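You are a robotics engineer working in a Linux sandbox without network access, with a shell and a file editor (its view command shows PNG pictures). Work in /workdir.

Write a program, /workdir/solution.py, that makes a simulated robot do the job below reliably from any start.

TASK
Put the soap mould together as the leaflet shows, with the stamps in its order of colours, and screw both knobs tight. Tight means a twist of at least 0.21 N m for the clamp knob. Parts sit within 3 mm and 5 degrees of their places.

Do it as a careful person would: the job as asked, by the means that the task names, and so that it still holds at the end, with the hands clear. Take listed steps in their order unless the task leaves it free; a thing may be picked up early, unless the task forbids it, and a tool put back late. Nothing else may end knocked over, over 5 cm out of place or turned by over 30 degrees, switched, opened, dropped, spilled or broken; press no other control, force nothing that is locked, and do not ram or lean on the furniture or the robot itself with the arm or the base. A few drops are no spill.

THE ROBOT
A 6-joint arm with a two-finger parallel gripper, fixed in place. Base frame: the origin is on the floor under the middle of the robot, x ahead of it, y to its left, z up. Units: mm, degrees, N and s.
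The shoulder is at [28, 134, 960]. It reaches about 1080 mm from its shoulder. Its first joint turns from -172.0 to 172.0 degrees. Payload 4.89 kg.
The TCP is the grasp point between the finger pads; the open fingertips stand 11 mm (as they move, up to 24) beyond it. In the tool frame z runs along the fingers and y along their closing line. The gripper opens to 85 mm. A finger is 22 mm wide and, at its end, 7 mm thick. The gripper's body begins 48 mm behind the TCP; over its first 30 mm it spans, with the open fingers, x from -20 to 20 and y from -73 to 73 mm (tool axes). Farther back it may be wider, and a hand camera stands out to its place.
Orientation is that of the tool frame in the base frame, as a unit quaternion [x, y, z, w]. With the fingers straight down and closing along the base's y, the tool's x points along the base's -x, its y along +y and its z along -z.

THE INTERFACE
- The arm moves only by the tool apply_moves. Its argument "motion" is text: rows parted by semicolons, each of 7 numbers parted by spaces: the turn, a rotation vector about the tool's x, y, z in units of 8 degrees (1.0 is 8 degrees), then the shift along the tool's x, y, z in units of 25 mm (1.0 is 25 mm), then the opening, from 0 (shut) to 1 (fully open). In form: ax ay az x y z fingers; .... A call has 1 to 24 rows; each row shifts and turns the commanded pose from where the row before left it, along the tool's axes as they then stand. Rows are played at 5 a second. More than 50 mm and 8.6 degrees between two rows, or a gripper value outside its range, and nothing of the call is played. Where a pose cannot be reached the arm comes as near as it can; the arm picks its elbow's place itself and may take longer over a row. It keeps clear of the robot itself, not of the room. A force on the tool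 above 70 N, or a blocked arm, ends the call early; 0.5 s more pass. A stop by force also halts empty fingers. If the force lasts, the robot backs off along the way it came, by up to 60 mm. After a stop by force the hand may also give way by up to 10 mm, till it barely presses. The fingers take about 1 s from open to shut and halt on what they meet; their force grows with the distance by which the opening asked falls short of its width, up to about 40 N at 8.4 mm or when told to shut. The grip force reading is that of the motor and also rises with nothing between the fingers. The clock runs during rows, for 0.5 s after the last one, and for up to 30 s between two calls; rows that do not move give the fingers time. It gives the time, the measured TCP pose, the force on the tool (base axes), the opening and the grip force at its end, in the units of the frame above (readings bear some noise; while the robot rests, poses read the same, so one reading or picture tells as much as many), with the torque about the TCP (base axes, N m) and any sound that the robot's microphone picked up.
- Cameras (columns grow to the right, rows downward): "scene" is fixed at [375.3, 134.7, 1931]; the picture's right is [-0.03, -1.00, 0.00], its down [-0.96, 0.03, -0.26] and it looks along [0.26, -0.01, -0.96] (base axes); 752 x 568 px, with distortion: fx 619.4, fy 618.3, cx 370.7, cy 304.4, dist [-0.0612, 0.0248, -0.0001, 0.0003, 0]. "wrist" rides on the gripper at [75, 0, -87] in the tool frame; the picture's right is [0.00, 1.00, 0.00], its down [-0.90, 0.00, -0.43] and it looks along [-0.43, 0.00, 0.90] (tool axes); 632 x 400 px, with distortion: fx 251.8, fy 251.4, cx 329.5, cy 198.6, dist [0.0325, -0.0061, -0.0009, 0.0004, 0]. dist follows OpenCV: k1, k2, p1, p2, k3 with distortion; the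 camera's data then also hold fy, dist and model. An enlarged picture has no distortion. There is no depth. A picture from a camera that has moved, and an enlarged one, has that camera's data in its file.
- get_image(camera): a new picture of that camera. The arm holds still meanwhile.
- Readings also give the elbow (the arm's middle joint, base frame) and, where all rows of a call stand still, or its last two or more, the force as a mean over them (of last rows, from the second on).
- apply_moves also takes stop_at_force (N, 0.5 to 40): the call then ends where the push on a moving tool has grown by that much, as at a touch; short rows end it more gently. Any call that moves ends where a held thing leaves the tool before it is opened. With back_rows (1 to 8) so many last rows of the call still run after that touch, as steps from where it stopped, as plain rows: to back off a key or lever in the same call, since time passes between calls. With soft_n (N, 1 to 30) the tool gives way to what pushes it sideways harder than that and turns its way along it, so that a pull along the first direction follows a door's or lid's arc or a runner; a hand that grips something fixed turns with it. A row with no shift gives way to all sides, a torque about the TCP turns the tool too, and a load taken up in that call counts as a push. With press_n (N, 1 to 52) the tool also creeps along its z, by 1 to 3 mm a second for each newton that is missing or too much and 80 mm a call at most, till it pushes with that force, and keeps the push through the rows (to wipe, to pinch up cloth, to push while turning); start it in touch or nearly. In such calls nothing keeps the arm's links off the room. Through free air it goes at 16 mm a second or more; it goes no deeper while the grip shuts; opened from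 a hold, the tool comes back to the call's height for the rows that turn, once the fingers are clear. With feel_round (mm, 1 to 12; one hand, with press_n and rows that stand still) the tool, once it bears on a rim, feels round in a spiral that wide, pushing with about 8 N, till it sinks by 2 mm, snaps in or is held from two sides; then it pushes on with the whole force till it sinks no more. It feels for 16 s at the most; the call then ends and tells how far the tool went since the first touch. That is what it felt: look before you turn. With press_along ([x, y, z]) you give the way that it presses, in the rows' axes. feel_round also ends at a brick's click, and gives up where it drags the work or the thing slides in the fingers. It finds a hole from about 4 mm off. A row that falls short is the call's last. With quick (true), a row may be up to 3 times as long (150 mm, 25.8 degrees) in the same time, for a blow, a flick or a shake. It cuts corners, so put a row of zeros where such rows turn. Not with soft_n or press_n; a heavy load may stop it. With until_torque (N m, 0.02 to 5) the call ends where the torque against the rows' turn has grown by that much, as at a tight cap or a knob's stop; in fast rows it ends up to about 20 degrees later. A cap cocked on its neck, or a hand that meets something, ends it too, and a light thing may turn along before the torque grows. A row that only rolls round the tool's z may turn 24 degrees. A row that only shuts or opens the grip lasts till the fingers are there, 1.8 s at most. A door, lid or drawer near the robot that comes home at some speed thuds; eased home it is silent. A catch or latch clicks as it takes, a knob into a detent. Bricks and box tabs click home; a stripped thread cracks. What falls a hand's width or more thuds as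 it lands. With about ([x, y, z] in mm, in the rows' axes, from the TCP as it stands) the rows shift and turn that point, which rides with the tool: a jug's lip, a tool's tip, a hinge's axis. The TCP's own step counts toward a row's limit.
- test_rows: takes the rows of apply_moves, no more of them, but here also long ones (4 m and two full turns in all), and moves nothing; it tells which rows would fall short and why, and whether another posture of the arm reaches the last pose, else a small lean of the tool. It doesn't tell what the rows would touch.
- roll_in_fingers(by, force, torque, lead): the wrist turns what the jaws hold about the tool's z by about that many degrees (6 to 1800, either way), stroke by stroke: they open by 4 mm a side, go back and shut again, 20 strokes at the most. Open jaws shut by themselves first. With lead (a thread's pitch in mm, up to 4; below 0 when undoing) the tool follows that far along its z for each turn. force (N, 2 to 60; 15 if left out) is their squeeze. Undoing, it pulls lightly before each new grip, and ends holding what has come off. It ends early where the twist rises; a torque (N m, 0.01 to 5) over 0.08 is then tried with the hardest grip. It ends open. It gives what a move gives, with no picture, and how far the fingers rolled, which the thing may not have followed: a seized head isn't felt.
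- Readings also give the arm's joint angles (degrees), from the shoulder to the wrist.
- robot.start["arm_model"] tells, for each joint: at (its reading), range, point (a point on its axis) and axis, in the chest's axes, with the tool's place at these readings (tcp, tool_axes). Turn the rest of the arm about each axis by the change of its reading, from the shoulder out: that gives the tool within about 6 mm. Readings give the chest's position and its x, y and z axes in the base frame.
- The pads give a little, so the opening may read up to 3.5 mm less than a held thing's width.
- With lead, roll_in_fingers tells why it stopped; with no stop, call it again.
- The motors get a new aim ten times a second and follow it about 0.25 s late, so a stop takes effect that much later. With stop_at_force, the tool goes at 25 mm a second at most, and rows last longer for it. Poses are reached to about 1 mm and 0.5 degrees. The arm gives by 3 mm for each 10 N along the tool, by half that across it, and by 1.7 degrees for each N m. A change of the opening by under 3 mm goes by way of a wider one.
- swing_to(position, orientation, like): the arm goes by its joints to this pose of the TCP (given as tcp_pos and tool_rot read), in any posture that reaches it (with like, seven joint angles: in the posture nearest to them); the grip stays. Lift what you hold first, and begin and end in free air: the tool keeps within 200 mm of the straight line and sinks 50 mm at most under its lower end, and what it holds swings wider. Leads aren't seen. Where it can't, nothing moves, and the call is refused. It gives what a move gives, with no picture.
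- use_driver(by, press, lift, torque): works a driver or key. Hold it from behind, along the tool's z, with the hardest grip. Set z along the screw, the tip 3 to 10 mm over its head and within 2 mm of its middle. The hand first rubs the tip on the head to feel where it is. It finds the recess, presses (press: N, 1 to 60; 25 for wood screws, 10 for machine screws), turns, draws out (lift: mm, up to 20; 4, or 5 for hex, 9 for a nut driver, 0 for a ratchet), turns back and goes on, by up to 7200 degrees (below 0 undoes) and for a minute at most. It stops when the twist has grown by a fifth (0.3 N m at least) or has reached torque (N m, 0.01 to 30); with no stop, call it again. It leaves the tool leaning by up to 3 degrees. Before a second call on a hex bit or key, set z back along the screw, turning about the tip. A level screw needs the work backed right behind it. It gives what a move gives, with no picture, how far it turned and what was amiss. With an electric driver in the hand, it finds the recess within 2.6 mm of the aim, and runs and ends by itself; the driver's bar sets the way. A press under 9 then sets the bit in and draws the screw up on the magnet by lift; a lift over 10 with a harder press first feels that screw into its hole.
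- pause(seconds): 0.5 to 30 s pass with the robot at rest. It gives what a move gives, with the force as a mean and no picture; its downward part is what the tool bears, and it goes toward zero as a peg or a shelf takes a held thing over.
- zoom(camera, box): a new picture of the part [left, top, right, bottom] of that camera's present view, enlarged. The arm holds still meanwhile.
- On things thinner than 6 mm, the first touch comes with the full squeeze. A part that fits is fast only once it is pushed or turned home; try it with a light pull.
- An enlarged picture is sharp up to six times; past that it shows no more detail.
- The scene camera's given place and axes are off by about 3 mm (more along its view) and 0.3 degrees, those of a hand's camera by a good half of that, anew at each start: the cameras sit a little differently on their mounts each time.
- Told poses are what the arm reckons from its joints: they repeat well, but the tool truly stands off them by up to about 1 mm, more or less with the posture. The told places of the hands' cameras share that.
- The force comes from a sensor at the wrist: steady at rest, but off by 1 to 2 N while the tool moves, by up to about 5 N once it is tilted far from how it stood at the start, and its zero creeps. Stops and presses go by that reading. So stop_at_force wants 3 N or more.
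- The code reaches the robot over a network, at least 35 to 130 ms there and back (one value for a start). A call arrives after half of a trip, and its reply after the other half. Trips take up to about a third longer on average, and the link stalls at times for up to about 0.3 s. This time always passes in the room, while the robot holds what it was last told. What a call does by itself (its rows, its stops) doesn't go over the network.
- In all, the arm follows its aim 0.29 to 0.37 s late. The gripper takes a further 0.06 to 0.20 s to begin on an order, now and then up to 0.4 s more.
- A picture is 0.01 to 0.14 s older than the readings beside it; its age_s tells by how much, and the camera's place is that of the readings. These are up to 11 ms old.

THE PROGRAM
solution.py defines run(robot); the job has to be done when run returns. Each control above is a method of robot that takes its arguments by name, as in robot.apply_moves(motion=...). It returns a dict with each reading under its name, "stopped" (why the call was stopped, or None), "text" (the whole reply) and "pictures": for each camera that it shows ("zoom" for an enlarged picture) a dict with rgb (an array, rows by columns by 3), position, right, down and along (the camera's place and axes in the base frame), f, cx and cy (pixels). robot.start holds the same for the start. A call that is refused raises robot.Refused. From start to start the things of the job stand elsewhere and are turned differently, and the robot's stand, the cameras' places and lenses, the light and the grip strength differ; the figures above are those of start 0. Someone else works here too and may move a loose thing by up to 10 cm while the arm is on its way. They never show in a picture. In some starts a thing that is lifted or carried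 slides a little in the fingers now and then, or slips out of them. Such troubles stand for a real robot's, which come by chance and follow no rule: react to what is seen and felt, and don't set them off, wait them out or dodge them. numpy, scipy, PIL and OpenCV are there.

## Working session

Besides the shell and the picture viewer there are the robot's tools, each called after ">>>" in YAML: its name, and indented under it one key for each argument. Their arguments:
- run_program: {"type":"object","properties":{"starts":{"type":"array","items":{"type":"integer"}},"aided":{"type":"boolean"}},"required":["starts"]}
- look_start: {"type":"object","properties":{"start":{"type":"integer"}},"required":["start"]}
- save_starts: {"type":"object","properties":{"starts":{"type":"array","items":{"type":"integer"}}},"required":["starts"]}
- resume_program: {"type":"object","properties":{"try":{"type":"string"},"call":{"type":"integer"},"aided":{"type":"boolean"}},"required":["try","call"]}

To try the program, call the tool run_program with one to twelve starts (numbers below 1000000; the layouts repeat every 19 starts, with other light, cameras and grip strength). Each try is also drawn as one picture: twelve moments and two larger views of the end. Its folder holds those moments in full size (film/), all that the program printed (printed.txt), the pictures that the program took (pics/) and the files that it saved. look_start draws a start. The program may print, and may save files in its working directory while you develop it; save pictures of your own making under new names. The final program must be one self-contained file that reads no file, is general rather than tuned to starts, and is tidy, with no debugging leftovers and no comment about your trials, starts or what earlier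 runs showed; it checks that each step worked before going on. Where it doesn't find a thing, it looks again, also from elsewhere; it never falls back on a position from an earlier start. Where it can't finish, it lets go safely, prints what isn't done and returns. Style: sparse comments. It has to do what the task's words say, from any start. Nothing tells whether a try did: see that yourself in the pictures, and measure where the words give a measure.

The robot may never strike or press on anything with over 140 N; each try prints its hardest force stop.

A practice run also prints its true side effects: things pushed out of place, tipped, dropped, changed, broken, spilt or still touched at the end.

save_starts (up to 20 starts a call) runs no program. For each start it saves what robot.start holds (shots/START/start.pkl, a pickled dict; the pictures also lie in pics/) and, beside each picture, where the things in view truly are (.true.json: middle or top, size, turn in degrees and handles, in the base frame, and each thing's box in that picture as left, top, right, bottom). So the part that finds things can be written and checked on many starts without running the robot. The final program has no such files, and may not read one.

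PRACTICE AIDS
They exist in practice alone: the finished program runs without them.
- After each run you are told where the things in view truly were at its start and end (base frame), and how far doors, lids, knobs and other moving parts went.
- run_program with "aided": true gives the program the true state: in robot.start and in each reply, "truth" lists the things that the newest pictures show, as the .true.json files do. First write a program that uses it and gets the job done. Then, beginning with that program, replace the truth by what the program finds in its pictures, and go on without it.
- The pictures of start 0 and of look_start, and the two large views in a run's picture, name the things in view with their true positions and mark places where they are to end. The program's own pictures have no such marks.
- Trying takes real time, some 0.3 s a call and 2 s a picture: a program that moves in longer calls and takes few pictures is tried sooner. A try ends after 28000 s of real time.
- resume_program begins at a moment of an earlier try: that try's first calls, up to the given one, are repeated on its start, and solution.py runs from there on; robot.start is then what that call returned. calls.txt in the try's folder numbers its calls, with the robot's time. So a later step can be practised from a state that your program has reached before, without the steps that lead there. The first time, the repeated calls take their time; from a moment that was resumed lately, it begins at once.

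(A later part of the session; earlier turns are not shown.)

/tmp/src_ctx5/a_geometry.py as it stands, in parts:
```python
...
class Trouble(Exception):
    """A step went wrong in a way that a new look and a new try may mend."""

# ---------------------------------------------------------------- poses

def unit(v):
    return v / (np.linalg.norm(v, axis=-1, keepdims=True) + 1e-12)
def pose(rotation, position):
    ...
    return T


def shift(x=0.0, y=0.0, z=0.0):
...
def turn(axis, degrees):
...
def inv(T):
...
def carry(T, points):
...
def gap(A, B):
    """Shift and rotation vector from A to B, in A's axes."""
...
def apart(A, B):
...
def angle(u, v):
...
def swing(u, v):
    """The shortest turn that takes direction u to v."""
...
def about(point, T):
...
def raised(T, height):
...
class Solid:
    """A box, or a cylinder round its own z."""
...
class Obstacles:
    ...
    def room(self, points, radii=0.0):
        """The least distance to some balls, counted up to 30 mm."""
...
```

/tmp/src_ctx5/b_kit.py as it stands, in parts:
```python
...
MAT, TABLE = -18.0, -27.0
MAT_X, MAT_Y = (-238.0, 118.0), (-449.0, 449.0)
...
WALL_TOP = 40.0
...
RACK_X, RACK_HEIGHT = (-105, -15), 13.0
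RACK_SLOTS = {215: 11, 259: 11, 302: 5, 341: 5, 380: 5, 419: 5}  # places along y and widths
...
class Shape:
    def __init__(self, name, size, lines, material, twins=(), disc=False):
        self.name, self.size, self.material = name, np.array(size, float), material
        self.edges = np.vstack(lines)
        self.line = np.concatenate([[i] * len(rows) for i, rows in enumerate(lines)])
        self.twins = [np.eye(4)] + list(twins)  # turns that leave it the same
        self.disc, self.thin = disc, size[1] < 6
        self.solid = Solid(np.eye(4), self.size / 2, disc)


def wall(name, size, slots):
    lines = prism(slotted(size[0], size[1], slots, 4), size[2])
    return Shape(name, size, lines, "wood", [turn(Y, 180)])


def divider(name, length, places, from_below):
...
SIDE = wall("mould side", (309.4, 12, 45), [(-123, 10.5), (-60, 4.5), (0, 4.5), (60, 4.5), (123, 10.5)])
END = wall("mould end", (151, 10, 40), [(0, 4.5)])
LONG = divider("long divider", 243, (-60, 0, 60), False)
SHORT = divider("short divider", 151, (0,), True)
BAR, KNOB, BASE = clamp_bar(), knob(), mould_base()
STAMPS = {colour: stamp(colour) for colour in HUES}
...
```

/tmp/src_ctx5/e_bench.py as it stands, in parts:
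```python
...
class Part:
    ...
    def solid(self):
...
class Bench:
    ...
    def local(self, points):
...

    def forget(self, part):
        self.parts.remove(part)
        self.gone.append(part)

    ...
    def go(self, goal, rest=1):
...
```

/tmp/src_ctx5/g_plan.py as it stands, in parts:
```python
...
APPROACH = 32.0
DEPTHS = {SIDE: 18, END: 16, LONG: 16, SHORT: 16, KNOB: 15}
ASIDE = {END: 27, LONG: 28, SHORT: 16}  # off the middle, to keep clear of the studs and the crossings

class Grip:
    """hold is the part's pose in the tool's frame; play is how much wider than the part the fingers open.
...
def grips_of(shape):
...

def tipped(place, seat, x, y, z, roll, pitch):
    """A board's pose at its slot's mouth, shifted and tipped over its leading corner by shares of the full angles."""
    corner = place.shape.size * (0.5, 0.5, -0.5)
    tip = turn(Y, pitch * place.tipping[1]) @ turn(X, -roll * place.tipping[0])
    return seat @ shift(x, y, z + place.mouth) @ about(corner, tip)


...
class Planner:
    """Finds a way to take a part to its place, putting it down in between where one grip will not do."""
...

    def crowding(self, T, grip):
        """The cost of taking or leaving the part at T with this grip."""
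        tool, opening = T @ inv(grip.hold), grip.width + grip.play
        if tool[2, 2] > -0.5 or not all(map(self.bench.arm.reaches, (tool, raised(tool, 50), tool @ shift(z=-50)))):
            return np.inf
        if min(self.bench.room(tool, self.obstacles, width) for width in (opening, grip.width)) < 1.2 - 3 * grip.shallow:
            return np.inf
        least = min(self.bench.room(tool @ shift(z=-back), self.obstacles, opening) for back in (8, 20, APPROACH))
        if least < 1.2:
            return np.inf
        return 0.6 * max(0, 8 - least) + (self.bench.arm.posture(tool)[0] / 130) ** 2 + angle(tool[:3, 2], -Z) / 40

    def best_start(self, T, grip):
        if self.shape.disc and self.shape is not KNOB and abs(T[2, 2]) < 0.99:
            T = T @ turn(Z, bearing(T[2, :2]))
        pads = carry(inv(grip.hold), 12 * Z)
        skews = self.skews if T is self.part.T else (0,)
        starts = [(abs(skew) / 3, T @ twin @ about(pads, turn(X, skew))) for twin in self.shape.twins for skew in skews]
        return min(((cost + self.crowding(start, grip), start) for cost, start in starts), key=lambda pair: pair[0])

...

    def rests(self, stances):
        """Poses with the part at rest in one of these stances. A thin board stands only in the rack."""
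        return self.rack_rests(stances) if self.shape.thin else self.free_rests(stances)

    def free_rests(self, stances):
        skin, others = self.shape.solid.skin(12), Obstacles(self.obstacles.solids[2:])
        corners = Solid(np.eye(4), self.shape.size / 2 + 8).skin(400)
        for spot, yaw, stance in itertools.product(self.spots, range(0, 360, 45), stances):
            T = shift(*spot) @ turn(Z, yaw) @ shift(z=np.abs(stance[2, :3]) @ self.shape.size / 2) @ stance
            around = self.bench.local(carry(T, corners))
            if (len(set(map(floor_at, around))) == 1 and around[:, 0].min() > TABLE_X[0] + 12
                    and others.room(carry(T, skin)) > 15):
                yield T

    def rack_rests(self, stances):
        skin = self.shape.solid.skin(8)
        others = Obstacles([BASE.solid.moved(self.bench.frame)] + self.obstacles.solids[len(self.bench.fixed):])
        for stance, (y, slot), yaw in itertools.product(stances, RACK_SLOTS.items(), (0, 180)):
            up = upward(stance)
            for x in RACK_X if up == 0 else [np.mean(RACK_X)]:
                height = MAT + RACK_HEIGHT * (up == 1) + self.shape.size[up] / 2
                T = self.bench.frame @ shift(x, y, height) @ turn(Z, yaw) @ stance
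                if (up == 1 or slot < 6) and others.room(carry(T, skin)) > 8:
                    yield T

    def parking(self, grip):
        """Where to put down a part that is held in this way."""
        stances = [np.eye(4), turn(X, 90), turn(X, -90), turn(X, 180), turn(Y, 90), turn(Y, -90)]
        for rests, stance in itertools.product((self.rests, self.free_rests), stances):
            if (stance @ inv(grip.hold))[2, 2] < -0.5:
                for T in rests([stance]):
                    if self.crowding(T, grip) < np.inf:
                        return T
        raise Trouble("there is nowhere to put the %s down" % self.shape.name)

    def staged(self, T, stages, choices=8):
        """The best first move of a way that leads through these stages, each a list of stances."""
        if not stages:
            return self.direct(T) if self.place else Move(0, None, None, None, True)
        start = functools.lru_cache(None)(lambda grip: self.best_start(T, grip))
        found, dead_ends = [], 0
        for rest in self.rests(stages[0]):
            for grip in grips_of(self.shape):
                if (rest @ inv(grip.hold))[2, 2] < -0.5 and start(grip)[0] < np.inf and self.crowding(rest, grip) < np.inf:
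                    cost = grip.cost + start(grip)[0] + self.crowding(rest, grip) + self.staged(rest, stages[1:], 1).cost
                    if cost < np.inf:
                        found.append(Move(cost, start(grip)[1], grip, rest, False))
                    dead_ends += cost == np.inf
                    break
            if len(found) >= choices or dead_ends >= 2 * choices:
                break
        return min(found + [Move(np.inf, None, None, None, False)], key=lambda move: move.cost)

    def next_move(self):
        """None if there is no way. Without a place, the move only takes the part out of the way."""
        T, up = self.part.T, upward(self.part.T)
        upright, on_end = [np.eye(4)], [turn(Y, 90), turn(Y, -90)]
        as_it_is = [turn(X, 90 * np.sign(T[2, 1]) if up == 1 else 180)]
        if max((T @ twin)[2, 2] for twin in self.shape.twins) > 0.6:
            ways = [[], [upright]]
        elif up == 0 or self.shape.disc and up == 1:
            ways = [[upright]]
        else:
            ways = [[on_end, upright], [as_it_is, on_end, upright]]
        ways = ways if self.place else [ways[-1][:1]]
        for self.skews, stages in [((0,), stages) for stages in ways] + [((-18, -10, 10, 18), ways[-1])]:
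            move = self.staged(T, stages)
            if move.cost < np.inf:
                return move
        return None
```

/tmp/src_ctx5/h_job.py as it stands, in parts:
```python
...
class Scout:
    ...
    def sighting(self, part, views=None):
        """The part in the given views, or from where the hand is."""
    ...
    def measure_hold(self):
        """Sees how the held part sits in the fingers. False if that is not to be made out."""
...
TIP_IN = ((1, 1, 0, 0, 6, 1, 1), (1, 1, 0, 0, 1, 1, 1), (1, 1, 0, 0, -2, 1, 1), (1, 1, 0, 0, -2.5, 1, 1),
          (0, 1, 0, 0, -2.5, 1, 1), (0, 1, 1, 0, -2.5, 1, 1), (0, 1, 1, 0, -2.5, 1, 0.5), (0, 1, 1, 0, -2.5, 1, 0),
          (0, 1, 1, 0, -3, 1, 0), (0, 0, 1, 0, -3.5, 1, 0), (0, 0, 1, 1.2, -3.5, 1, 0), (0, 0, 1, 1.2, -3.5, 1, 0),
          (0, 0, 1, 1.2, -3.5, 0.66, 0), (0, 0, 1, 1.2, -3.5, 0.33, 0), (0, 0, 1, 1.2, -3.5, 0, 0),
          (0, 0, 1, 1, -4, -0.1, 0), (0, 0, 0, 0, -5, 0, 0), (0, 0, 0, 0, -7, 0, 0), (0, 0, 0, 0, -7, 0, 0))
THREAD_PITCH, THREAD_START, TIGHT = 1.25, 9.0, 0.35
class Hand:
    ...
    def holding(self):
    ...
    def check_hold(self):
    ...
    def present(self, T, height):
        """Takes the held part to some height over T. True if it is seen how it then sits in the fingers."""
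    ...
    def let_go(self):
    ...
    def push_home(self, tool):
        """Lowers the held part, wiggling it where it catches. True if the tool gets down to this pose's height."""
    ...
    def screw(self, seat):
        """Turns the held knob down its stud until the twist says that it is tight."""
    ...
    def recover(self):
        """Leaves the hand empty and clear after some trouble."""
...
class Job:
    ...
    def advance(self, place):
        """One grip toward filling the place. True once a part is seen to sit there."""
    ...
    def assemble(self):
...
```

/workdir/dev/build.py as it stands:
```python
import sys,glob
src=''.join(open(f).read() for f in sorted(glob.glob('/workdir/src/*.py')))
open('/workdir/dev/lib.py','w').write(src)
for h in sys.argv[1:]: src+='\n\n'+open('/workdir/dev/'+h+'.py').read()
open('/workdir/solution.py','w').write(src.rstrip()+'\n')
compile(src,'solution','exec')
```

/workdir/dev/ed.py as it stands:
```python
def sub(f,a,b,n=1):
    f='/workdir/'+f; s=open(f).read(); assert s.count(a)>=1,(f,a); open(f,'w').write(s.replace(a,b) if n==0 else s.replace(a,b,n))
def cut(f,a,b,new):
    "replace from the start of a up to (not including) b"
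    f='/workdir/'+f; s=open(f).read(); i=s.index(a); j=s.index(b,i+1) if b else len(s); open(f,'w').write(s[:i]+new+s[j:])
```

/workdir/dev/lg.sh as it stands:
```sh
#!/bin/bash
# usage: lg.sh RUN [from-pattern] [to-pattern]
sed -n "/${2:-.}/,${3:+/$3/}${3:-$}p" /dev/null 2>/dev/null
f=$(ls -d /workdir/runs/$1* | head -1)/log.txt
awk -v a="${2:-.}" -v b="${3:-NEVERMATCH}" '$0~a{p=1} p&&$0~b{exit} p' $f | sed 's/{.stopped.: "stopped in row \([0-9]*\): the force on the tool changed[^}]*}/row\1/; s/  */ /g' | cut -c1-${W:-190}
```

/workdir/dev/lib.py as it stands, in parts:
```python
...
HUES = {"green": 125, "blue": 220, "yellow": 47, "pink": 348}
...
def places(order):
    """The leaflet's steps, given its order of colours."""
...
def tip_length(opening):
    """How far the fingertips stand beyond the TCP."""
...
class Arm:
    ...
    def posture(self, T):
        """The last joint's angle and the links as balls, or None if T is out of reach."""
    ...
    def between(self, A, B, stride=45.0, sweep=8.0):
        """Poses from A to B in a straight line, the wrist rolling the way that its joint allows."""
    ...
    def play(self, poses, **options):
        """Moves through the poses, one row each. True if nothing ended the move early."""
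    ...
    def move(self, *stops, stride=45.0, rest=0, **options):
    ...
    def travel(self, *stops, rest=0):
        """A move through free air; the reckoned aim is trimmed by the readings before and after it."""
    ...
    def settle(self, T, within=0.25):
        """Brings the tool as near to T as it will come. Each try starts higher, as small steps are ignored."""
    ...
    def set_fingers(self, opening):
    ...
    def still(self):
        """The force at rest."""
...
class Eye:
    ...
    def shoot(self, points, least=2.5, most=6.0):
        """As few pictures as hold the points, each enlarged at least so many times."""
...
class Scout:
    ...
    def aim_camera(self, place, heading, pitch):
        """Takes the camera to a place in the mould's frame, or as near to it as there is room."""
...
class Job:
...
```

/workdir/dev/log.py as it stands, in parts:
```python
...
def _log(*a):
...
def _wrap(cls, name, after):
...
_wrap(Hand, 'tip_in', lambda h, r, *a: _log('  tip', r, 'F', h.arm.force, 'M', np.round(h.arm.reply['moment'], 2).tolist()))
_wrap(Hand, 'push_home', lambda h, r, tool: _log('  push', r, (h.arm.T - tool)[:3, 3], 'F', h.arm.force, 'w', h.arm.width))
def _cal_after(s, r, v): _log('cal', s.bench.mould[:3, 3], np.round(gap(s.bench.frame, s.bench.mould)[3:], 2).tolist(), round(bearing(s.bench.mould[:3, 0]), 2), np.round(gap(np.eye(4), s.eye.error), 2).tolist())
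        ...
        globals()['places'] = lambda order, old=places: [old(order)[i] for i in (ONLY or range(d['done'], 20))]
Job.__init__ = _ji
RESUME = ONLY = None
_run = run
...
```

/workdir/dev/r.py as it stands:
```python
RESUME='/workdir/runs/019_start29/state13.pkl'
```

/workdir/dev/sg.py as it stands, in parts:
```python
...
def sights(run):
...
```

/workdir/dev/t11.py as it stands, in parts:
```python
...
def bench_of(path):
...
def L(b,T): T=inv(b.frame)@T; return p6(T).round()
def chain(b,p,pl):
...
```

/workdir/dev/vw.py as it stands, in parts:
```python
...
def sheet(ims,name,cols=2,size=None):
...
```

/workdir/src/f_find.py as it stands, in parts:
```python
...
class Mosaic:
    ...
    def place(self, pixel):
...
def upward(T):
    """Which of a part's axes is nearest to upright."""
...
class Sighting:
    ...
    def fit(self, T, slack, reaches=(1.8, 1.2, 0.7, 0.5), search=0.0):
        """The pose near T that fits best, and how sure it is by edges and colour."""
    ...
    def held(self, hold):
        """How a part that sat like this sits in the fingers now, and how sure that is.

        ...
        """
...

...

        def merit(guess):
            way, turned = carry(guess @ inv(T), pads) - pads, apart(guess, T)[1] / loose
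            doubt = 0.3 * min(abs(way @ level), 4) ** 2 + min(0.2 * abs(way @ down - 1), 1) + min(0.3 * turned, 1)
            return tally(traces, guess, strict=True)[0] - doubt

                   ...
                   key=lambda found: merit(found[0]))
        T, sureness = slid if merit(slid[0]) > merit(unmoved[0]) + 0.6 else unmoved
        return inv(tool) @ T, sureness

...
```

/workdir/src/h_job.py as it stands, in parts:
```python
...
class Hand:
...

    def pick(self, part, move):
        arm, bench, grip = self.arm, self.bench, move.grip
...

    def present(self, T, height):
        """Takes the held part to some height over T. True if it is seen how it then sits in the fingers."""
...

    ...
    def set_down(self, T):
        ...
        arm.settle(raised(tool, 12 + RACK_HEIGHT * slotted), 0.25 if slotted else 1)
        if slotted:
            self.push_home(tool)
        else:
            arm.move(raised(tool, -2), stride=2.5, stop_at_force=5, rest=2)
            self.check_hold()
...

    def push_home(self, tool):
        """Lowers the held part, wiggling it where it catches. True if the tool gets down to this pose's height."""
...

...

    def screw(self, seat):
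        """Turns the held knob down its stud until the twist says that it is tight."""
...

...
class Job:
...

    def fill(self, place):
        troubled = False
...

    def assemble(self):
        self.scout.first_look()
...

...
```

```bash
cd /workdir; cat > /tmp/e3.py <<'E'
import sys; sys.path.insert(0,'/workdir/dev')
from ed import *
sub('src/f_find.py','''            doubt = 0.3 * min(abs(way @ level), 4) ** 2 + min(0.2 * abs(way @ down - 1), 1) + min(0.3 * turned, 1)
''','''            sunk = np.interp(way @ down, (-3, 0, 1, 6), (2, 0.2, 0, 1))
            doubt = 0.3 * min(abs(way @ level), 4) ** 2 + sunk + min(0.3 * turned, 1)
''')
sub('src/f_find.py','''        T, sureness = slid if merit(slid[0]) > merit(unmoved[0]) + 0.6 else unmoved
''','''        clear = merit(slid[0]) > merit(unmoved[0]) + 0.6 and shape.stray(slid[0], T) > 2.2
        T, sureness = slid if clear else unmoved
''')
sub('src/b_kit.py','''        self.solid = Solid(np.eye(4), self.size / 2, disc)

''','''        self.solid = Solid(np.eye(4), self.size / 2, disc)

    def stray(self, A, B):
        """How far any corner moves from one pose to the other."""
        corners = self.solid.skin(400)
        return np.linalg.norm(carry(A, corners) - carry(B, corners), axis=1).max()

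''')

# ---- planner: scoop
sub('src/g_plan.py','''ASIDE = {''','''SCOOP_SLOPE, SCOOP_PLAY, SCOOP_BITE, OVERHANG = 50.0, 18.0, 4.5, 10.0
ASIDE = {''')
sub('src/g_plan.py','''def tipped(place''','''def way_in(shape, T, grip):
    """The fingers' opening, and the tool's poses from where it arrives to where it shuts.

    A board that lies flat is first scooped up: one fingertip goes under its overhanging edge and raises that.
    """
    tool = T @ inv(grip.hold)
    if tool[2, 2] < -0.5 or shape not in BOARDS or grip.hold[2, 2] > -0.999 or upward(T) != 1:
        return grip.width + grip.play, [tool]
    face, opening = np.sign(T[2, 1]), grip.width + SCOOP_PLAY
    hinge, lip = (shape.size * (0, -face, end) / 2 for end in (-1, 1))
    rising = [T @ about(hinge, turn(X, -face * slope))
              for slope in np.linspace(0, SCOOP_SLOPE - 90 + angle(T[:3, 2], Z), 10)]
    tool = rising[-1] @ inv(grip.hold)
    under = rising[-1] @ shift(y=face * SCOOP_PLAY / 2) @ inv(grip.hold)
    tip_only = under @ shift(z=SCOOP_BITE - tip_length(opening) + carry(grip.hold, lip)[2])
    arc = [shift(*carry(step, lip) - carry(rising[-1], lip)) @ tip_only for step in rising]
    return opening, [shift(*1.5 * T[:3, 2]) @ arc[0]] + arc + [under, tool]


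def tipped(place''')
cut('src/g_plan.py','    def crowding(self, T, grip):','    def best_start(','''    def crowding(self, T, grip):
        """The cost of taking or leaving the part at T with this grip."""
        bench, (opening, way) = self.bench, way_in(self.shape, T, grip)
        first, last = way[0], way[-1]
        if first[2, 2] > -0.5 or not all(map(bench.arm.reaches, (first, raised(last, 50), first @ shift(z=-50)))):
            return np.inf
        needed = -2 if grip.shallow else 0.3 if len(way) > 1 else 1.2
        if bench.room(first, self.obstacles, opening) < needed or bench.room(last, self.obstacles, grip.width) < needed:
            return np.inf
        least = min(bench.room(first @ shift(z=-back), self.obstacles, opening) for back in (8, 20, APPROACH))
        if least < 1.2:
            return np.inf
        return 0.6 * max(0, 8 - least) + (bench.arm.posture(first)[0] / 130) ** 2 + angle(first[:3, 2], -Z) / 40

''')
cut('src/g_plan.py','    def rack_rests(','    def parking(','''    def rack_rests(self, stances):
        skin = self.shape.solid.skin(8)
        for stance, (y, slot), yaw in itertools.product(stances, RACK_SLOTS.items(), (0, 180)):
            up = upward(stance)
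            for x in RACK_X if up == 0 else [np.mean(RACK_X)]:
                T = self.bench.frame @ shift(x, y, MAT + self.shape.size[up] / 2) @ turn(Z, yaw) @ stance
                if up != 1 and slot < 6 and self.others(rack=False).room(carry(T, skin)) > 8:
                    yield T

    def overhanging_rests(self):
        """Poses with a board flat on the mat, one long edge standing out over the mat's."""
        skin, inset = self.shape.solid.skin(12), self.shape.size[2] / 2 - OVERHANG
        spots = [(MAT_X[0] + inset, y, -90) for y in (120, -120, 0, 240, -240, 340, -340)]
        spots += [(x, s * (MAT_Y[1] - inset), 90 + 90 * s) for x in (-120, -60, 0) for s in (-1, 1)]
        spots += [(MAT_X[1] - inset, y, 90) for y in (-340, 340)]
        for (x, y, yaw), twin in itertools.product(spots, (np.eye(4), turn(Z, 180))):
            T = self.bench.frame @ shift(x, y, MAT + self.shape.size[1] / 2) @ turn(Z, yaw) @ turn(X, 90) @ twin
            if self.others().room(carry(T, skin)) > 15:
                yield T

''')
sub('src/g_plan.py','''        skin, others = self.shape.solid.skin(12), Obstacles(self.obstacles.solids[2:])
''','''        skin, others = self.shape.solid.skin(12), self.others()
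''')
sub('src/g_plan.py','''    def rests(self, stances):
''','''    def others(self, rack=True):
        """All obstacles but the table and the mat, with or without the rack."""
        solids = self.obstacles.solids
        return Obstacles(solids[2:] if rack else solids[2:3] + solids[len(self.bench.fixed):])

    def rests(self, stances):
''')
sub('src/g_plan.py','''leads through these stages, each a list of stances."""''','''leads through these stages, each a source of resting poses."""''')
sub('src/g_plan.py','for rest in self.rests(stages[0]):','for rest in stages[0]():')
cut('src/g_plan.py','        upright, on_end = [np.eye(4)]','        ways = ways if','''        upright, on_end, as_it_is = (functools.partial(self.rests, stances) for stances in (
            [np.eye(4)], [turn(Y, 90), turn(Y, -90)], [turn(X, 90 * np.sign(T[2, 1]) if up == 1 else 180)]))
        if max((T @ twin)[2, 2] for twin in self.shape.twins) > 0.6:
            ways = [[], [upright]]
        elif up == 0 or self.shape.disc and up == 1:
            ways = [[upright]]
        elif up == 1 and self.shape in BOARDS:
            ways = [[], [upright], [self.overhanging_rests, upright], [self.overhanging_rests]]
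        else:
            ways = [[on_end, upright], [as_it_is, on_end, upright]]
''')
sub('src/g_plan.py',"ways = [[], [upright], [self.overhanging_rests, upright], [self.overhanging_rests]]","ways = [[], [upright], [self.overhanging_rests], [self.overhanging_rests, upright]]")
sub('src/b_kit.py','''BAR, KNOB, BASE =''','''BOARDS = (SIDE, END, LONG, SHORT)
BAR, KNOB, BASE =''')

# ---- hand
cut('src/h_job.py','    def pick(self, part, move):','    def present(','''    def reach_in(self, tool, shallow=False):
        """Takes the open fingers straight ahead to this pose, but not into anything."""
        arm = self.arm
        arm.settle(tool @ shift(z=4 - APPROACH), 0.5)
        before = arm.still()
        arm.move(tool @ shift(z=2.5 * shallow), stride=4 if shallow else 45, stop_at_force=8, rest=2)
        push = (before - arm.force) @ tool[:3, 2]
        if gap(arm.T, tool)[2] > 2.5:
            raise Trouble("the fingers met something on their way in")
        if push > 2:
            arm.aim = arm.T
            arm.move(arm.T @ shift(z=-0.2 * push - 0.6))

    def shut(self, part, grip, tool):
        arm = self.arm
        arm.set_fingers(0)
        arm.still()
        self.grip = grip
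        if not self.holding():
            raise Trouble("the fingers did not close on the %s" % part.shape.name)
        offset = gap(tool, arm.T)
        self.bench.held, self.bench.hold = part, shift(-offset[0], 0, -offset[2]) @ grip.hold

    def pick(self, part, move):
        arm, bench, grip = self.arm, self.bench, move.grip
        opening, way = way_in(part.shape, move.start, grip)
        if abs(arm.width - opening) > 1.5:
            arm.set_fingers(opening)
        bench.go(way[0] @ shift(z=-APPROACH))
        slack = np.r_[0.3 + 1.2 * (np.abs(part.T[2, :3]) < 0.7), 0.3, 0.3, 0.5]
        T, sureness = self.scout.sighting(part).fit(part.T, slack)
        if sureness < 0.6 or apart(T, part.T)[0] > 3:
            raise Trouble("a %s is not where it was" % part.shape.name)
        way, part.T = [T @ inv(part.T) @ tool for tool in way], T
        self.reach_in(way[0], grip.shallow)
        if len(way) > 1:
            arm.play(way[1:-2] + arm.between(way[-3], way[-2], 4))
            arm.opening = grip.width + 2
            arm.move(way[-1], rest=1)
        self.shut(part, grip, way[-1])
        inside = (np.abs(bench.local(T[:3, 3])[:2]) < BASE.size[:2] / 2).all()
        lift = np.clip(25 + bench.mould[2, 3] + WALL_TOP * inside - T[2, 3], 25, 50)
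        if not arm.move(raised(arm.aim, 12), raised(arm.aim, lift), stride=12, rest=1):
            raise Trouble("the %s did not come up" % part.shape.name)
        self.check_hold()
        self.scout.measure_hold()

    def true_up(self, side):
        """Grips a fitted side where it belongs, which sets it upright, and presses it into its groove."""
        bench, planner = self.bench, Planner(self.bench, side, None)
        grips = [Grip(grip.hold, grip.width, 22, grip.cost) for grip in grips_of(SIDE) if grip.hold[2, 2] < -0.999]
        grip = min(grips, key=lambda grip: grip.cost + planner.best_start(side.T, grip)[0])
        cost, start = planner.best_start(side.T, grip)
        if cost < np.inf:
            tool = start @ inv(grip.hold)
            self.arm.set_fingers(grip.width + grip.play)
            bench.go(tool @ shift(z=-APPROACH))
            self.reach_in(tool)
            self.shut(side, grip, tool)
            self.push_home(tool)
            self.let_go()

''')
sub('src/h_job.py','''        if slotted:
            self.push_home(tool)
''','''        if slotted:
            self.push_home(tool, (1.8, 2.8))
            arm.move(raised(arm.T, -10), stride=2.5, stop_at_force=12, rest=1)
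''')
cut('src/h_job.py','    def push_home(','    def screw(','''    def push_home(self, tool, wiggles=()):
        """Lowers the held part, with wiggles of these radii where it catches. True if it gets down to this height."""
        arm = self.arm
        for radius in (*wiggles, None):
            arm.move(pose(tool[:3, :3], (*arm.aim[:2, 3], tool[2, 3] - 2.5)), stride=4, stop_at_force=10, rest=2)
            self.check_hold()
            height = arm.T[2, 3] - tool[2, 3]
            if height < 1.8 or not radius:
                return height < 1.8
            middle = raised(tool, height - 2.5)
            circles = zip(np.linspace(0.8, radius, 18), np.arange(18) * np.pi / 3)
            arm.play([shift(r * np.cos(a), r * np.sin(a)) @ middle for r, a in circles] + [middle])

    def check_slide(self, hold, limit):
        """The held part should still sit as it did."""
        bench = self.bench
        seen, bench.hold = bench.hold, hold
        if bench.held.shape.stray(hold, seen) > limit:
            raise Trouble("the %s has slid in the fingers" % bench.held.shape.name)

    def tip_in(self, place, seat):
        """Feeds the held board into its slots corner first. False if it is left riding on their rims."""
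        arm, hold = self.arm, self.bench.hold
        along, across = place.tipping[2:]
        arm.travel(tipped(place, seat, -along, -across, 12, 1, 1) @ inv(hold), rest=2)
        before = arm.force
        arm.play([tipped(place, seat, x - a * along, y - b * across, z, roll, pitch) @ inv(hold)
                  for a, b, x, y, z, roll, pitch in TIP_IN])
        self.check_hold()
        if place.shape is SIDE:
            return True
        self.scout.measure_hold()
        self.check_slide(hold, 3.5)
        return (arm.force - before)[2] < 10

    def insert(self, place, seat):
        arm, bench, shape = self.arm, self.bench, place.shape
        for attempt in range(3 if shape.disc else 2):
            aim, hold = shift(*np.random.uniform(-0.7, 0.7, 2) * (attempt > 0)) @ seat, bench.hold
            if not self.present(aim, place.mouth + (14 if shape.disc else 24)):
                raise Trouble("the %s does not sit in the fingers as it should" % shape.name)
            if shape.thin:  # seen edge-on, it shows that it has slid but hardly how
                self.check_slide(hold, 2.2)
            tool = aim @ inv(bench.hold)
            if bench.room(tool, Obstacles(bench.solids()), self.grip.width + 4) < -2:
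                raise Trouble("the %s has slid too far in the fingers" % shape.name)
            if shape is KNOB:
                level = swing(tool[:3, 2], -Z) @ tool
                tool = shift(*(aim[:3, 3] + THREAD_START * Z - (level @ bench.hold)[:3, 3])) @ level
            if not place.tipping:
                arm.settle(raised(tool, place.mouth + 4 - THREAD_START * (shape is KNOB)))
            wiggles = (1.0,) if shape in BOARDS else (1.8,) if shape is BAR else (1.8, 2.8)
            if (not place.tipping or self.tip_in(place, aim)) and self.push_home(tool, wiggles):
                return self.screw(seat) if shape is KNOB else self.let_go()
            arm.aim = arm.T
            arm.move(raised(arm.T, 4), raised(arm.T, place.mouth + 14 - arm.T[2, 3] + tool[2, 3]), stride=10)
        raise Jam("the %s does not go in" % shape.name)

''')
sub('src/a_geometry.py','''

# ---------------------------------------------------------------- poses''','''

class Jam(Trouble):
    """A part was offered to its place and did not go in."""


# ---------------------------------------------------------------- poses''')
cut('src/h_job.py','    def fill(self, place):','    def assemble(','''    def square_sides(self):
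        """A side that leans a little in its groove keeps the other parts out."""
        for part in self.bench.parts:
            if part.shape is SIDE and part.fitted:
                seat = part.T
                self.hand.true_up(part)
                part.T = seat

    def fill(self, place):
        troubled, squared = False, place.shape is not BAR or self.bench.fitted(BAR)
        for _ in range(16):
            try:
                if troubled:
                    self.hand.recover()
                troubled = False
                if not squared:
                    squared = True
                    self.square_sides()
                if self.advance(place):
                    return
            except Trouble as trouble:
                print("%s; trying again" % trouble)
                troubled = True
                squared &= not (isinstance(trouble, Jam) and place.shape in (END, LONG, SHORT, BAR))
        raise Trouble("the %s could not be fitted" % place.shape.name)

''')
sub('src/e_bench.py','''    def forget(self''','''    def fitted(self, shape):
        return any(part.shape is shape and part.fitted for part in self.parts)

    def forget(self''')
sub('dev/log.py','lambda h, r, tool:','lambda h, r, tool, *a:')
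E
python /tmp/e3.py; python dev/build.py log fast; cat dev/t11.py
```

```text
from ld import *
SH={s.name:s for s in KIT}
def bench_of(path):
    d=pickle.load(open(path,'rb')); arm=Arm.__new__(Arm); arm.origin=d['origin']; arm.opening=arm.width=48
    b=Bench(arm); b.leaflet=Solid(*d['leaflet']); b.set_mould(d['mould'])
    for n,T,f,t in d['parts']: p=Part(SH[n],T); p.fitted=f; b.parts.append(p)
    return b,places(d['order'])[d['done']]
def L(b,T): T=inv(b.frame)@T; return p6(T).round()
def chain(b,p,pl):
    for k in range(6):
        t=time.time(); m=Planner(b,p,pl).next_move()
        if not m: print('  NONE',round(time.time()-t)); return
        print('  ','F' if m.final else 'stage','c%.1f'%m.cost,'hold',m.grip.hold[:3,3].round(),'play',m.grip.play,'sh',m.grip.shallow,'tool',L(b,m.start@inv(m.grip.hold))[3:],'->',L(b,m.end@inv(m.grip.hold))[3:],'part',L(b,m.end),round(time.time()-t),'s')
        p.T=m.end
        if m.final: return
if __name__=='__main__':
  for st in ('021_start49/state13','021_start49/state15','021_start49/state12','021_start46/state14'):
    b,pl=bench_of('runs/%s.pkl'%st); p=[p for p in b.parts if p.shape is pl.shape and not p.fitted][0]; print(st,pl.shape.name); chain(b,p,pl)
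    p.T=b.frame@shift(-170,240,MAT+2)@turn(Z,20)@turn(X,90); print(' flat'); chain(b,p,pl)
```

```bash
cd /workdir; cat > dev/t15.py <<'E'
from t11 import *
for st,k in (('022_start62/state09',9),('022_start62/state09',10),('022_start60/state10',10),('022_start60/state11',11)):
    b,pl=bench_of('runs/%s.pkl'%st); pl=places(list(HUES)*2)[k]
    for p in [p for p in b.parts if p.shape is pl.shape and not p.fitted and upward(p.T)!=2]: print(st,pl.shape.name,L(b,p.T)); chain(b,p,pl)
for st in ('022_start71/state13','022_start71/state12','022_start74/state08'):
  for face in (90,-90):
    b,pl=bench_of('runs/%s.pkl'%st); p=[p for p in b.parts if p.shape is pl.shape and not p.fitted][0]; print(st,pl.shape.name)
    p.T=b.frame@shift(-170,-140,MAT+pl.shape.size[1]/2)@turn(Z,80)@turn(X,face); chain(b,p,pl)
E
./py dev/t15.py
```

```text
022_start62/state09 mould side [-263.   45.  -21.  -90.   -0.  -90.]
   F c4.8 hold [36.  0. 29.] play 14 sh False tool [-90.  -0. -90.] -> [-180.   -0.   90.] part [-78.  -0.  18.  -0.   0. -90.] 0 s
022_start62/state09 mould end [-33. 505. -21. -90.   0.  29.]
   stage c6.2 hold [ 3.  0. 21.] play 14 sh False tool [-180.   14. -151.] -> [180.  14. -90.] part [-228.  340.  -13.  -90.    0.   90.] 2 s
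   F c3.9 hold [27.  0. 28.] play 14 sh False tool [90.  0. 90.] -> [180.  -0. 180.] part [  0. 123.  20.  -0.  -0. 180.] 0 s
022_start60/state10 mould end [-48. 480. -21.  90.   0.  -4.]
   stage c13.2 hold [45.  0. 19.] play 7 sh False tool [180.   0.  -4.] -> [180.   0. -90.] part [-228.  340.  -13.   90.    0.  -90.] 3 s
   F c3.0 hold [27.  0. 28.] play 14 sh False tool [-90.   0. -90.] -> [-180.   -0.  180.] part [  0. 123.  20.   0.  -0. 180.] 0 s
022_start60/state11 mould end [-48. 480. -21.  90.   0.  -4.]
   stage c13.8 hold [45.  0. 19.] play 7 sh False tool [180.   0.  -4.] -> [180.   0. -90.] part [-228.   -0.  -13.   90.    0.  -90.] 3 s
   F c3.4 hold [27.  0. 28.] play 14 sh False tool [90.  0. 90.] -> [-180.   -0.  180.] part [   0. -123.   20.   -0.    0.   -0.] 0 s
022_start71/state13 short divider
   stage c20.6 hold [ 0.  0. 21.] play 7 sh True tool [180.   0.  80.] -> [180.   0. -90.] part [-228.  240.  -16.   90.    0.  -90.] 4 s
   F c4.9 hold [16.  0. 28.] play 14 sh False tool [-90.   0. -90.] -> [180.   0. 180.] part [-0. -0. 20.  0. -0. -0.] 0 s
022_start71/state13 short divider
   stage c20.5 hold [ 0.  0. 21.] play 7 sh True tool [ 180.    0. -100.] -> [180.   0. -90.] part [-228.  240.  -16.   90.    0.  -90.] 4 s
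   F c4.9 hold [16.  0. 28.] play 14 sh False tool [-90.   0. -90.] -> [180.   0. 180.] part [-0. -0. 20.  0. -0. -0.] 0 s
022_start71/state12 long divider
   stage c18.0 hold [ 0.  0. 21.] play 7 sh True tool [180.   0.  80.] -> [180.   0. -90.] part [-228.  240.  -16.   90.    0.  -90.] 4 s
   F c2.3 hold [28.  0. 28.] play 14 sh False tool [-90.   0. -90.] -> [-180.    0.  -90.] part [-0. -0. 20. -0. -0. 90.] 0 s
022_start71/state12 long divider
   stage c17.9 hold [ 0.  0. 21.] play 7 sh True tool [ 180.    0. -100.] -> [180.   0. -90.] part [-228.  240.  -16.   90.    0.  -90.] 3 s
   F c2.3 hold [28.  0. 28.] play 14 sh False tool [-90.   0. -90.] -> [-180.    0.  -90.] part [-0. -0. 20. -0. -0. 90.] 0 s
022_start74/state08 mould side
   stage c10.6 hold [32.  0. 28.] play 14 sh False tool [180. -14.  80.] -> [180. -14. -90.] part [-226.  340.  -12.   90.   -0.  -90.] 1 s
   F c2.4 hold [ 0.  0. 29.] play 14 sh False tool [-90.  -0. -90.] -> [-180.    0.   90.] part [78.  0. 17.  0.  0. 90.] 0 s
022_start74/state08 mould side
   stage c10.5 hold [32.  0. 28.] play 14 sh False tool [180. -14.  80.] -> [180. -14. -90.] part [-226.  340.  -12.  -90.   -0.   90.] 1 s
   F c2.3 hold [ 0.  0. 29.] play 14 sh False tool [-90.   0. -90.] -> [180.  -0. -90.] part [78.  0. 17.  0.  0. 90.] 0 s
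```

```bash
cd /workdir; cat > /tmp/e4.py <<'E'
import sys; sys.path.insert(0,'/workdir/dev')
from ed import *
sub('dev/log.py',"""Job.__init__ = _ji
""","""    elif ONLY: globals()['places'] = lambda order, old=places: [old(order)[i] for i in ONLY]
Job.__init__ = _ji
_wrap(Hand, 'shut', lambda h, r, part, grip, tool: _log('  shut', part.shape.name, gap(tool, h.arm.T), 'F', h.arm.force, 'M', np.round(h.arm.reply['moment'], 2).tolist()) if part.fitted or tool[2, 2] > -0.9 else None)
""")
E
python /tmp/e4.py
cat > dev/x1.py <<'E'
_sq = Job.square_sides
def _look(job, tag):
    b = job.bench; ims = []
    for x in (78, -78):
        job.scout.aim_camera((x, 60, 190), 100, -15)
        v = job.scout.eye.shoot(carry(b.mould, [(x + dx, y, z) for dx in (-14, 14) for y in (110, 158) for z in (0, 42)]), 1)
        ims.append(v[0].rgb)
    cv2.imwrite('look_%s.png' % tag, np.hstack(ims)[..., ::-1])
def _sq2(job):
    _look(job, 'before'); _sq(job); _look(job, 'after')
Job.square_sides = _sq2
E
echo "RESUME='/workdir/runs/022_start75/state16.pkl'; ONLY=[16,17]" > dev/r.py; python dev/build.py log r x1
```

```text
(no output)
```

>>> resume_program:
  try: "022_start75"
  call: 495

```text
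start 75: the program ran to its end; ended at 682 s after 1 calls; force stops 0; side effects: none; picture: runs/023_start75/film.png
truly, at the start (base frame, mm): mould side middle [617.0, 175.0, 771.0], turned -90.0 degrees; mould end middle [705.0, 390.0, 769.0], turned 0.0 degrees; clamp bar middle [902.0, -134.0, 755.0], turned 106.0 degrees; mould side middle [565.0, 175.0, 771.0], turned -90.0 degrees; mould end middle [705.0, 434.0, 769.0], turned 0.0 degrees; clamp bar middle [695.0, -313.0, 755.0], turned 25.0 degrees; long divider middle [705.0, 477.0, 769.0], turned 0.0 degrees; short divider middle [705.0, 516.0, 769.0], turned 0.0 degrees; short divider middle [705.0, 555.0, 769.0], turned 0.0 degrees; short divider middle [705.0, 594.0, 769.0], turned 0.0 degrees; flower stamp middle [764.0, -52.0, 755.0], turned -8.0 degrees; star stamp middle [548.0, -279.0, 754.0], turned -159.0 degrees; ring stamp middle [693.0, -174.0, 755.0], turned 71.0 degrees; pearl stamp middle [821.0, -261.0, 755.0], turned -77.0 degrees; ring stamp middle [829.0, -31.0, 755.0], turned -133.0 degrees; pearl stamp middle [689.0, -105.0, 755.0], turned 105.0 degrees
truly, at the end (base frame, mm): mould side middle [847.0, 176.0, 785.0], turned 90.0 degrees; mould end middle [765.0, 299.0, 787.0], turned -180.0 degrees; clamp bar middle [902.0, -134.0, 755.0], turned 106.0 degrees; mould side middle [687.0, 175.0, 784.0], turned -90.0 degrees; mould end middle [765.0, 52.0, 787.0], turned 0.0 degrees; clamp bar middle [695.0, -313.0, 755.0], turned 25.0 degrees; long divider middle [765.0, 175.0, 787.0], turned 90.0 degrees; short divider middle [765.0, 176.0, 787.0], turned 0.0 degrees; short divider middle [765.0, 236.0, 787.0], turned 0.0 degrees; short divider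 middle [766.0, 116.0, 787.0], turned 0.0 degrees; flower stamp middle [802.0, 265.0, 773.0], turned 22.0 degrees; star stamp middle [729.0, 85.0, 773.0], turned -80.0 degrees; ring stamp middle [728.0, 265.0, 773.0], turned 117.0 degrees; pearl stamp middle [728.0, 205.0, 773.0], turned -47.0 degrees; ring stamp middle [802.0, 145.0, 773.0], turned -178.0 degrees; pearl stamp middle [803.0, 85.0, 773.0], turned 121.0 degrees
Traceback (most recent call last):
  File "solution.py", line 1900, in _fill2
    _state(); _log('PLACE', 20 - len(job.left), place.shape.name); _fill(job, place)
                                                                   ~~~~~^^^^^^^^^^^^
  File "solution.py", line 1817, in fill
    self.square_sides()
    ~~~~~~~~~~~~~~~~~^^
  File "solution.py", line 1950, in _sq2
    _look(job, 'before'); _sq(job); _look(job, 'after')
    ~~~~~^^^^^^^^^^^^^^^
  File "solution.py", line 1947, in _look
    ims.append(v[0].rgb)
               ~^^^
IndexError: list index out of range
```

```bash
cd /workdir; W=150 dev/lg.sh 022_start75 "PLACE 8" "PLACE 16" | grep -v "inspect\|pick#"; cat > dev/t13.py <<'E'
from sg import *
ims=[]
S=sights(sys.argv[1])
for n in map(int,sys.argv[2].split(',')):
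    d=S[n]; sg=sighting(d)
    v=sg.views[-1]; im=v.rgb.copy(); cv2.putText(im,'#%d %s'%(n,d['tag']),(5,15),0,.5,(255,0,0)); ims.append(im)
vw.sheet(ims,'s',3)
E
./py dev/t13.py 022_start75 44,53,54,55,60,61,67,73,79
```

```text
 254 353.5 PLACE 8 mould side
 260 357.6 plan final c1.0 play 14 tool [-148.2 -0. 33.7 -179.8 0.1 -90. ] -> [ 78.1 0. 46.4 -179.9 0. 90. ]
 273 375.4 hold#42 [ 0.2 -0.1 -0.2 -0. 0.2 0. ] 0.96 w 12.1 
 277 383.7 hold#43 [ 0.1 -0. -0.2 -0. 0. 0. ] 0.96 w 12.1 
 279 390.2 tip True F [-1.2 -0.9 6.2] M [-0.06, 0.05, -0.01]
 280 391.5 push True [-1.1 0.6 1. ] F [-1.3 -0.8 6.2] w 12.1
 284 395.3 advance#44 [ 0.1 -0.5 -0.6 -0. -0.1 0.1] 0.97
 284 395.3 PLACE 9 mould side
 290 401.9 plan final c0.9 play 14 tool [-200.2 0.1 33.9 -179.7 -0. -90. ] -> [-77.9 0. 46.6 179.9 -0. -90. ]
 302 417.8 hold#47 [ 0.1 0. -0.4 0.1 0.2 -0. ] 0.96 w 12.1 
 305 420.7 hold#48 [-0. 0. 0.1 -0.1 -0. -0. ] 0.95 w 12.1 
 307 427.3 tip True F [-1.6 -0.2 4.2] M [0.05, -0.05, 0.05]
 308 428.6 push True [0.9 0.1 0.5] F [-1.4 -0.2 4.5] w 12.1
 312 432.3 advance#49 [ 0.2 0. -0.3 0.2 -0. -0.1] 0.97
 312 432.3 PLACE 10 mould end
 316 437.7 plan final c2.6 play 14 tool [-87. 214.9 30.7 180. 0.1 -0. ] -> [ 27.1 123. 48.4 -180. -0.1 180. ]
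 331 459.3 hold#52 [-0.2 -0. 0. 0. 0.3 0.1] 0.94 w 10.1 
 335 467.2 hold#53 [ 0. 0. -0.2 0. -0.1 -0.1] 0.93 w 10.1 
 339 473.7 hold#54 [ 0.2 -0. 0. -0.1 0.2 -0. ] 0.94 w 10.1 
 339 473.7 tip True F [-0.1 -0.2 -1.1] M [-0.03, -0.07, 0.03]
 340 473.7 apply_moves row11 F [0.1, 0.1, 0.7] w 10.1 40.1 z 815.3
 340 476.8 push True [ 0.2 -0. 0.3] F [-1. -0.4 3.2] w 10.1
 344 479.7 advance#55 [ 0.2 0. 0.1 -0.1 0.5 -0. ] 0.94
 344 479.7 PLACE 11 mould end
 348 484.9 plan final c1.2 play 14 tool [-33. 258.8 30.6 180. -0.1 180. ] -> [ 27.1 -123. 48.5 -180. -0.1 180. ]
 362 502.2 hold#58 [-0. 0.2 -0.3 -0. 0.2 0.1] 0.94 w 10.1 
 365 506.3 hold#59 [-0. 0. 0.1 -0. -0. -0.1] 0.90 w 10.1 
 369 512.7 hold#60 [-0.1 0. 0.1 -0. 0. 0. ] 0.93 w 10.1 
 369 512.7 tip True F [-0.1 0.2 -1.1] M [0.07, -0.05, 0.01]
 370 516.0 push True [ 0.2 -0. 0.3] F [ 0.1 -0.3 3.9] w 10.1
 374 519.2 advance#61 [-0. 0. 0.2 -0. -0.2 -0.1] 0.94
 374 519.2 PLACE 12 long divider
 380 524.9 plan final c0.5 play 14 tool [-31.9 302. 30.2 179.9 -0. 180. ] -> [ 0.1 28. 48.4 179.9 -0. -90. ]
 394 543.0 hold#64 [ 0.2 -0.1 -0.2 0.8 0.2 0.1] 0.96 w 3.9 
 397 548.2 hold#65 [-0. 0.1 -0.1 -0.2 0. -0.1] 0.96 w 3.9 
 401 554.8 hold#66 [ 0. -0.1 -0.1 0.2 0. 0. ] 0.96 w 3.9 
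 401 554.8 tip True F [-0.2 -0.3 -0.5] M [0.06, -0.04, 0.0]
 402 558.1 push True [0.4 0.5 0.6] F [-1.1 -1.2 3.7] w 3.9
 406 561.2 advance#67 [-0.3 0.4 0.2 -0.1 0.1 -0. ] 0.97
 406 561.2 PLACE 13 short divider
 410 566.8 plan final c3.1 play 14 tool [ -44. 340.8 30.3 179.8 0. -180. ] -> [ 16.1 0. 48.4 -180. -0.1 180. ]
 424 584.6 hold#70 [-0.1 -0.1 0. 0.6 -0.2 0.2] 0.93 w 3.9 
 427 588.8 hold#71 [ 0. 0.1 -0. 0.3 -0. -0.2] 0.86 w 3.9 
 431 595.4 hold#72 [-0.1 0. -0.1 -0.1 0. 0. ] 0.87 w 3.9 
 431 595.4 tip True F [-0.2 -1.4 -0.7] M [0.13, -0.07, 0.04]
 432 598.8 push True [0.3 0.3 0.3] F [-1. 0.3 2.7] w 3.9
 436 601.9 advance#73 [-0. 0.4 0.3 -0.2 0.1 0.1] 0.92
 436 601.9 PLACE 14 short divider
 441 608.0 plan final c3.1 play 14 tool [ -43.6 379.9 30. 179.9 -0. -180. ] -> [ 16.1 60. 48.3 -180. -0.1 180. ]
 455 624.9 hold#76 [-0. -0.1 -0.6 0.6 -0.4 0.2] 0.93 w 3.9 
 458 628.9 hold#77 [-0.2 -0.1 -0.8 0.3 0.1 -0.1] 0.87 w 3.9 
 462 635.5 hold#78 [ 0.1 -0. 0.5 0. 0.2 -0.2] 0.93 w 3.9 
 462 635.5 tip True F [ 0.3 -0.7 0. ] M [-0.02, -0.04, 0.08]
 463 638.8 push True [-0.5 0.1 0.9] F [ 1.3 -0.4 4.8] w 3.9
 467 642.1 advance#79 [-0.2 0.4 0.4 -0.2 0.4 0.1] 0.93
 467 642.1 PLACE 15 short divider
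 472 648.6 plan final c3.1 play 14 tool [-43.7 418.9 30.5 179.7 0. 180. ] -> [ 16.1 -60. 48.4 -180. -0.1 180. ]
 483 660.7 hold#82 [-0.3 -0.1 -0.1 0.7 0.1 0.1] 0.93 w 3.9 
 486 665.3 hold#83 [-0. 0.1 -0. 0.2 -0. -0.2] 0.93 w 3.9 
 490 672.0 hold#84 [-0. -0.1 0. 0. 0. -0. ] 0.93 w 3.9 
 490 672.0 tip True F [-0.7 -0.3 -0.1] M [-0.02, -0.15, 0.03]
 491 675.3 push True [0.7 0.1 0.5] F [-1.7 -0.1 5.9] w 3.9
 495 678.6 advance#85 [ 0. 0.6 -0. -0.4 -0.2 -0. ] 0.92
```

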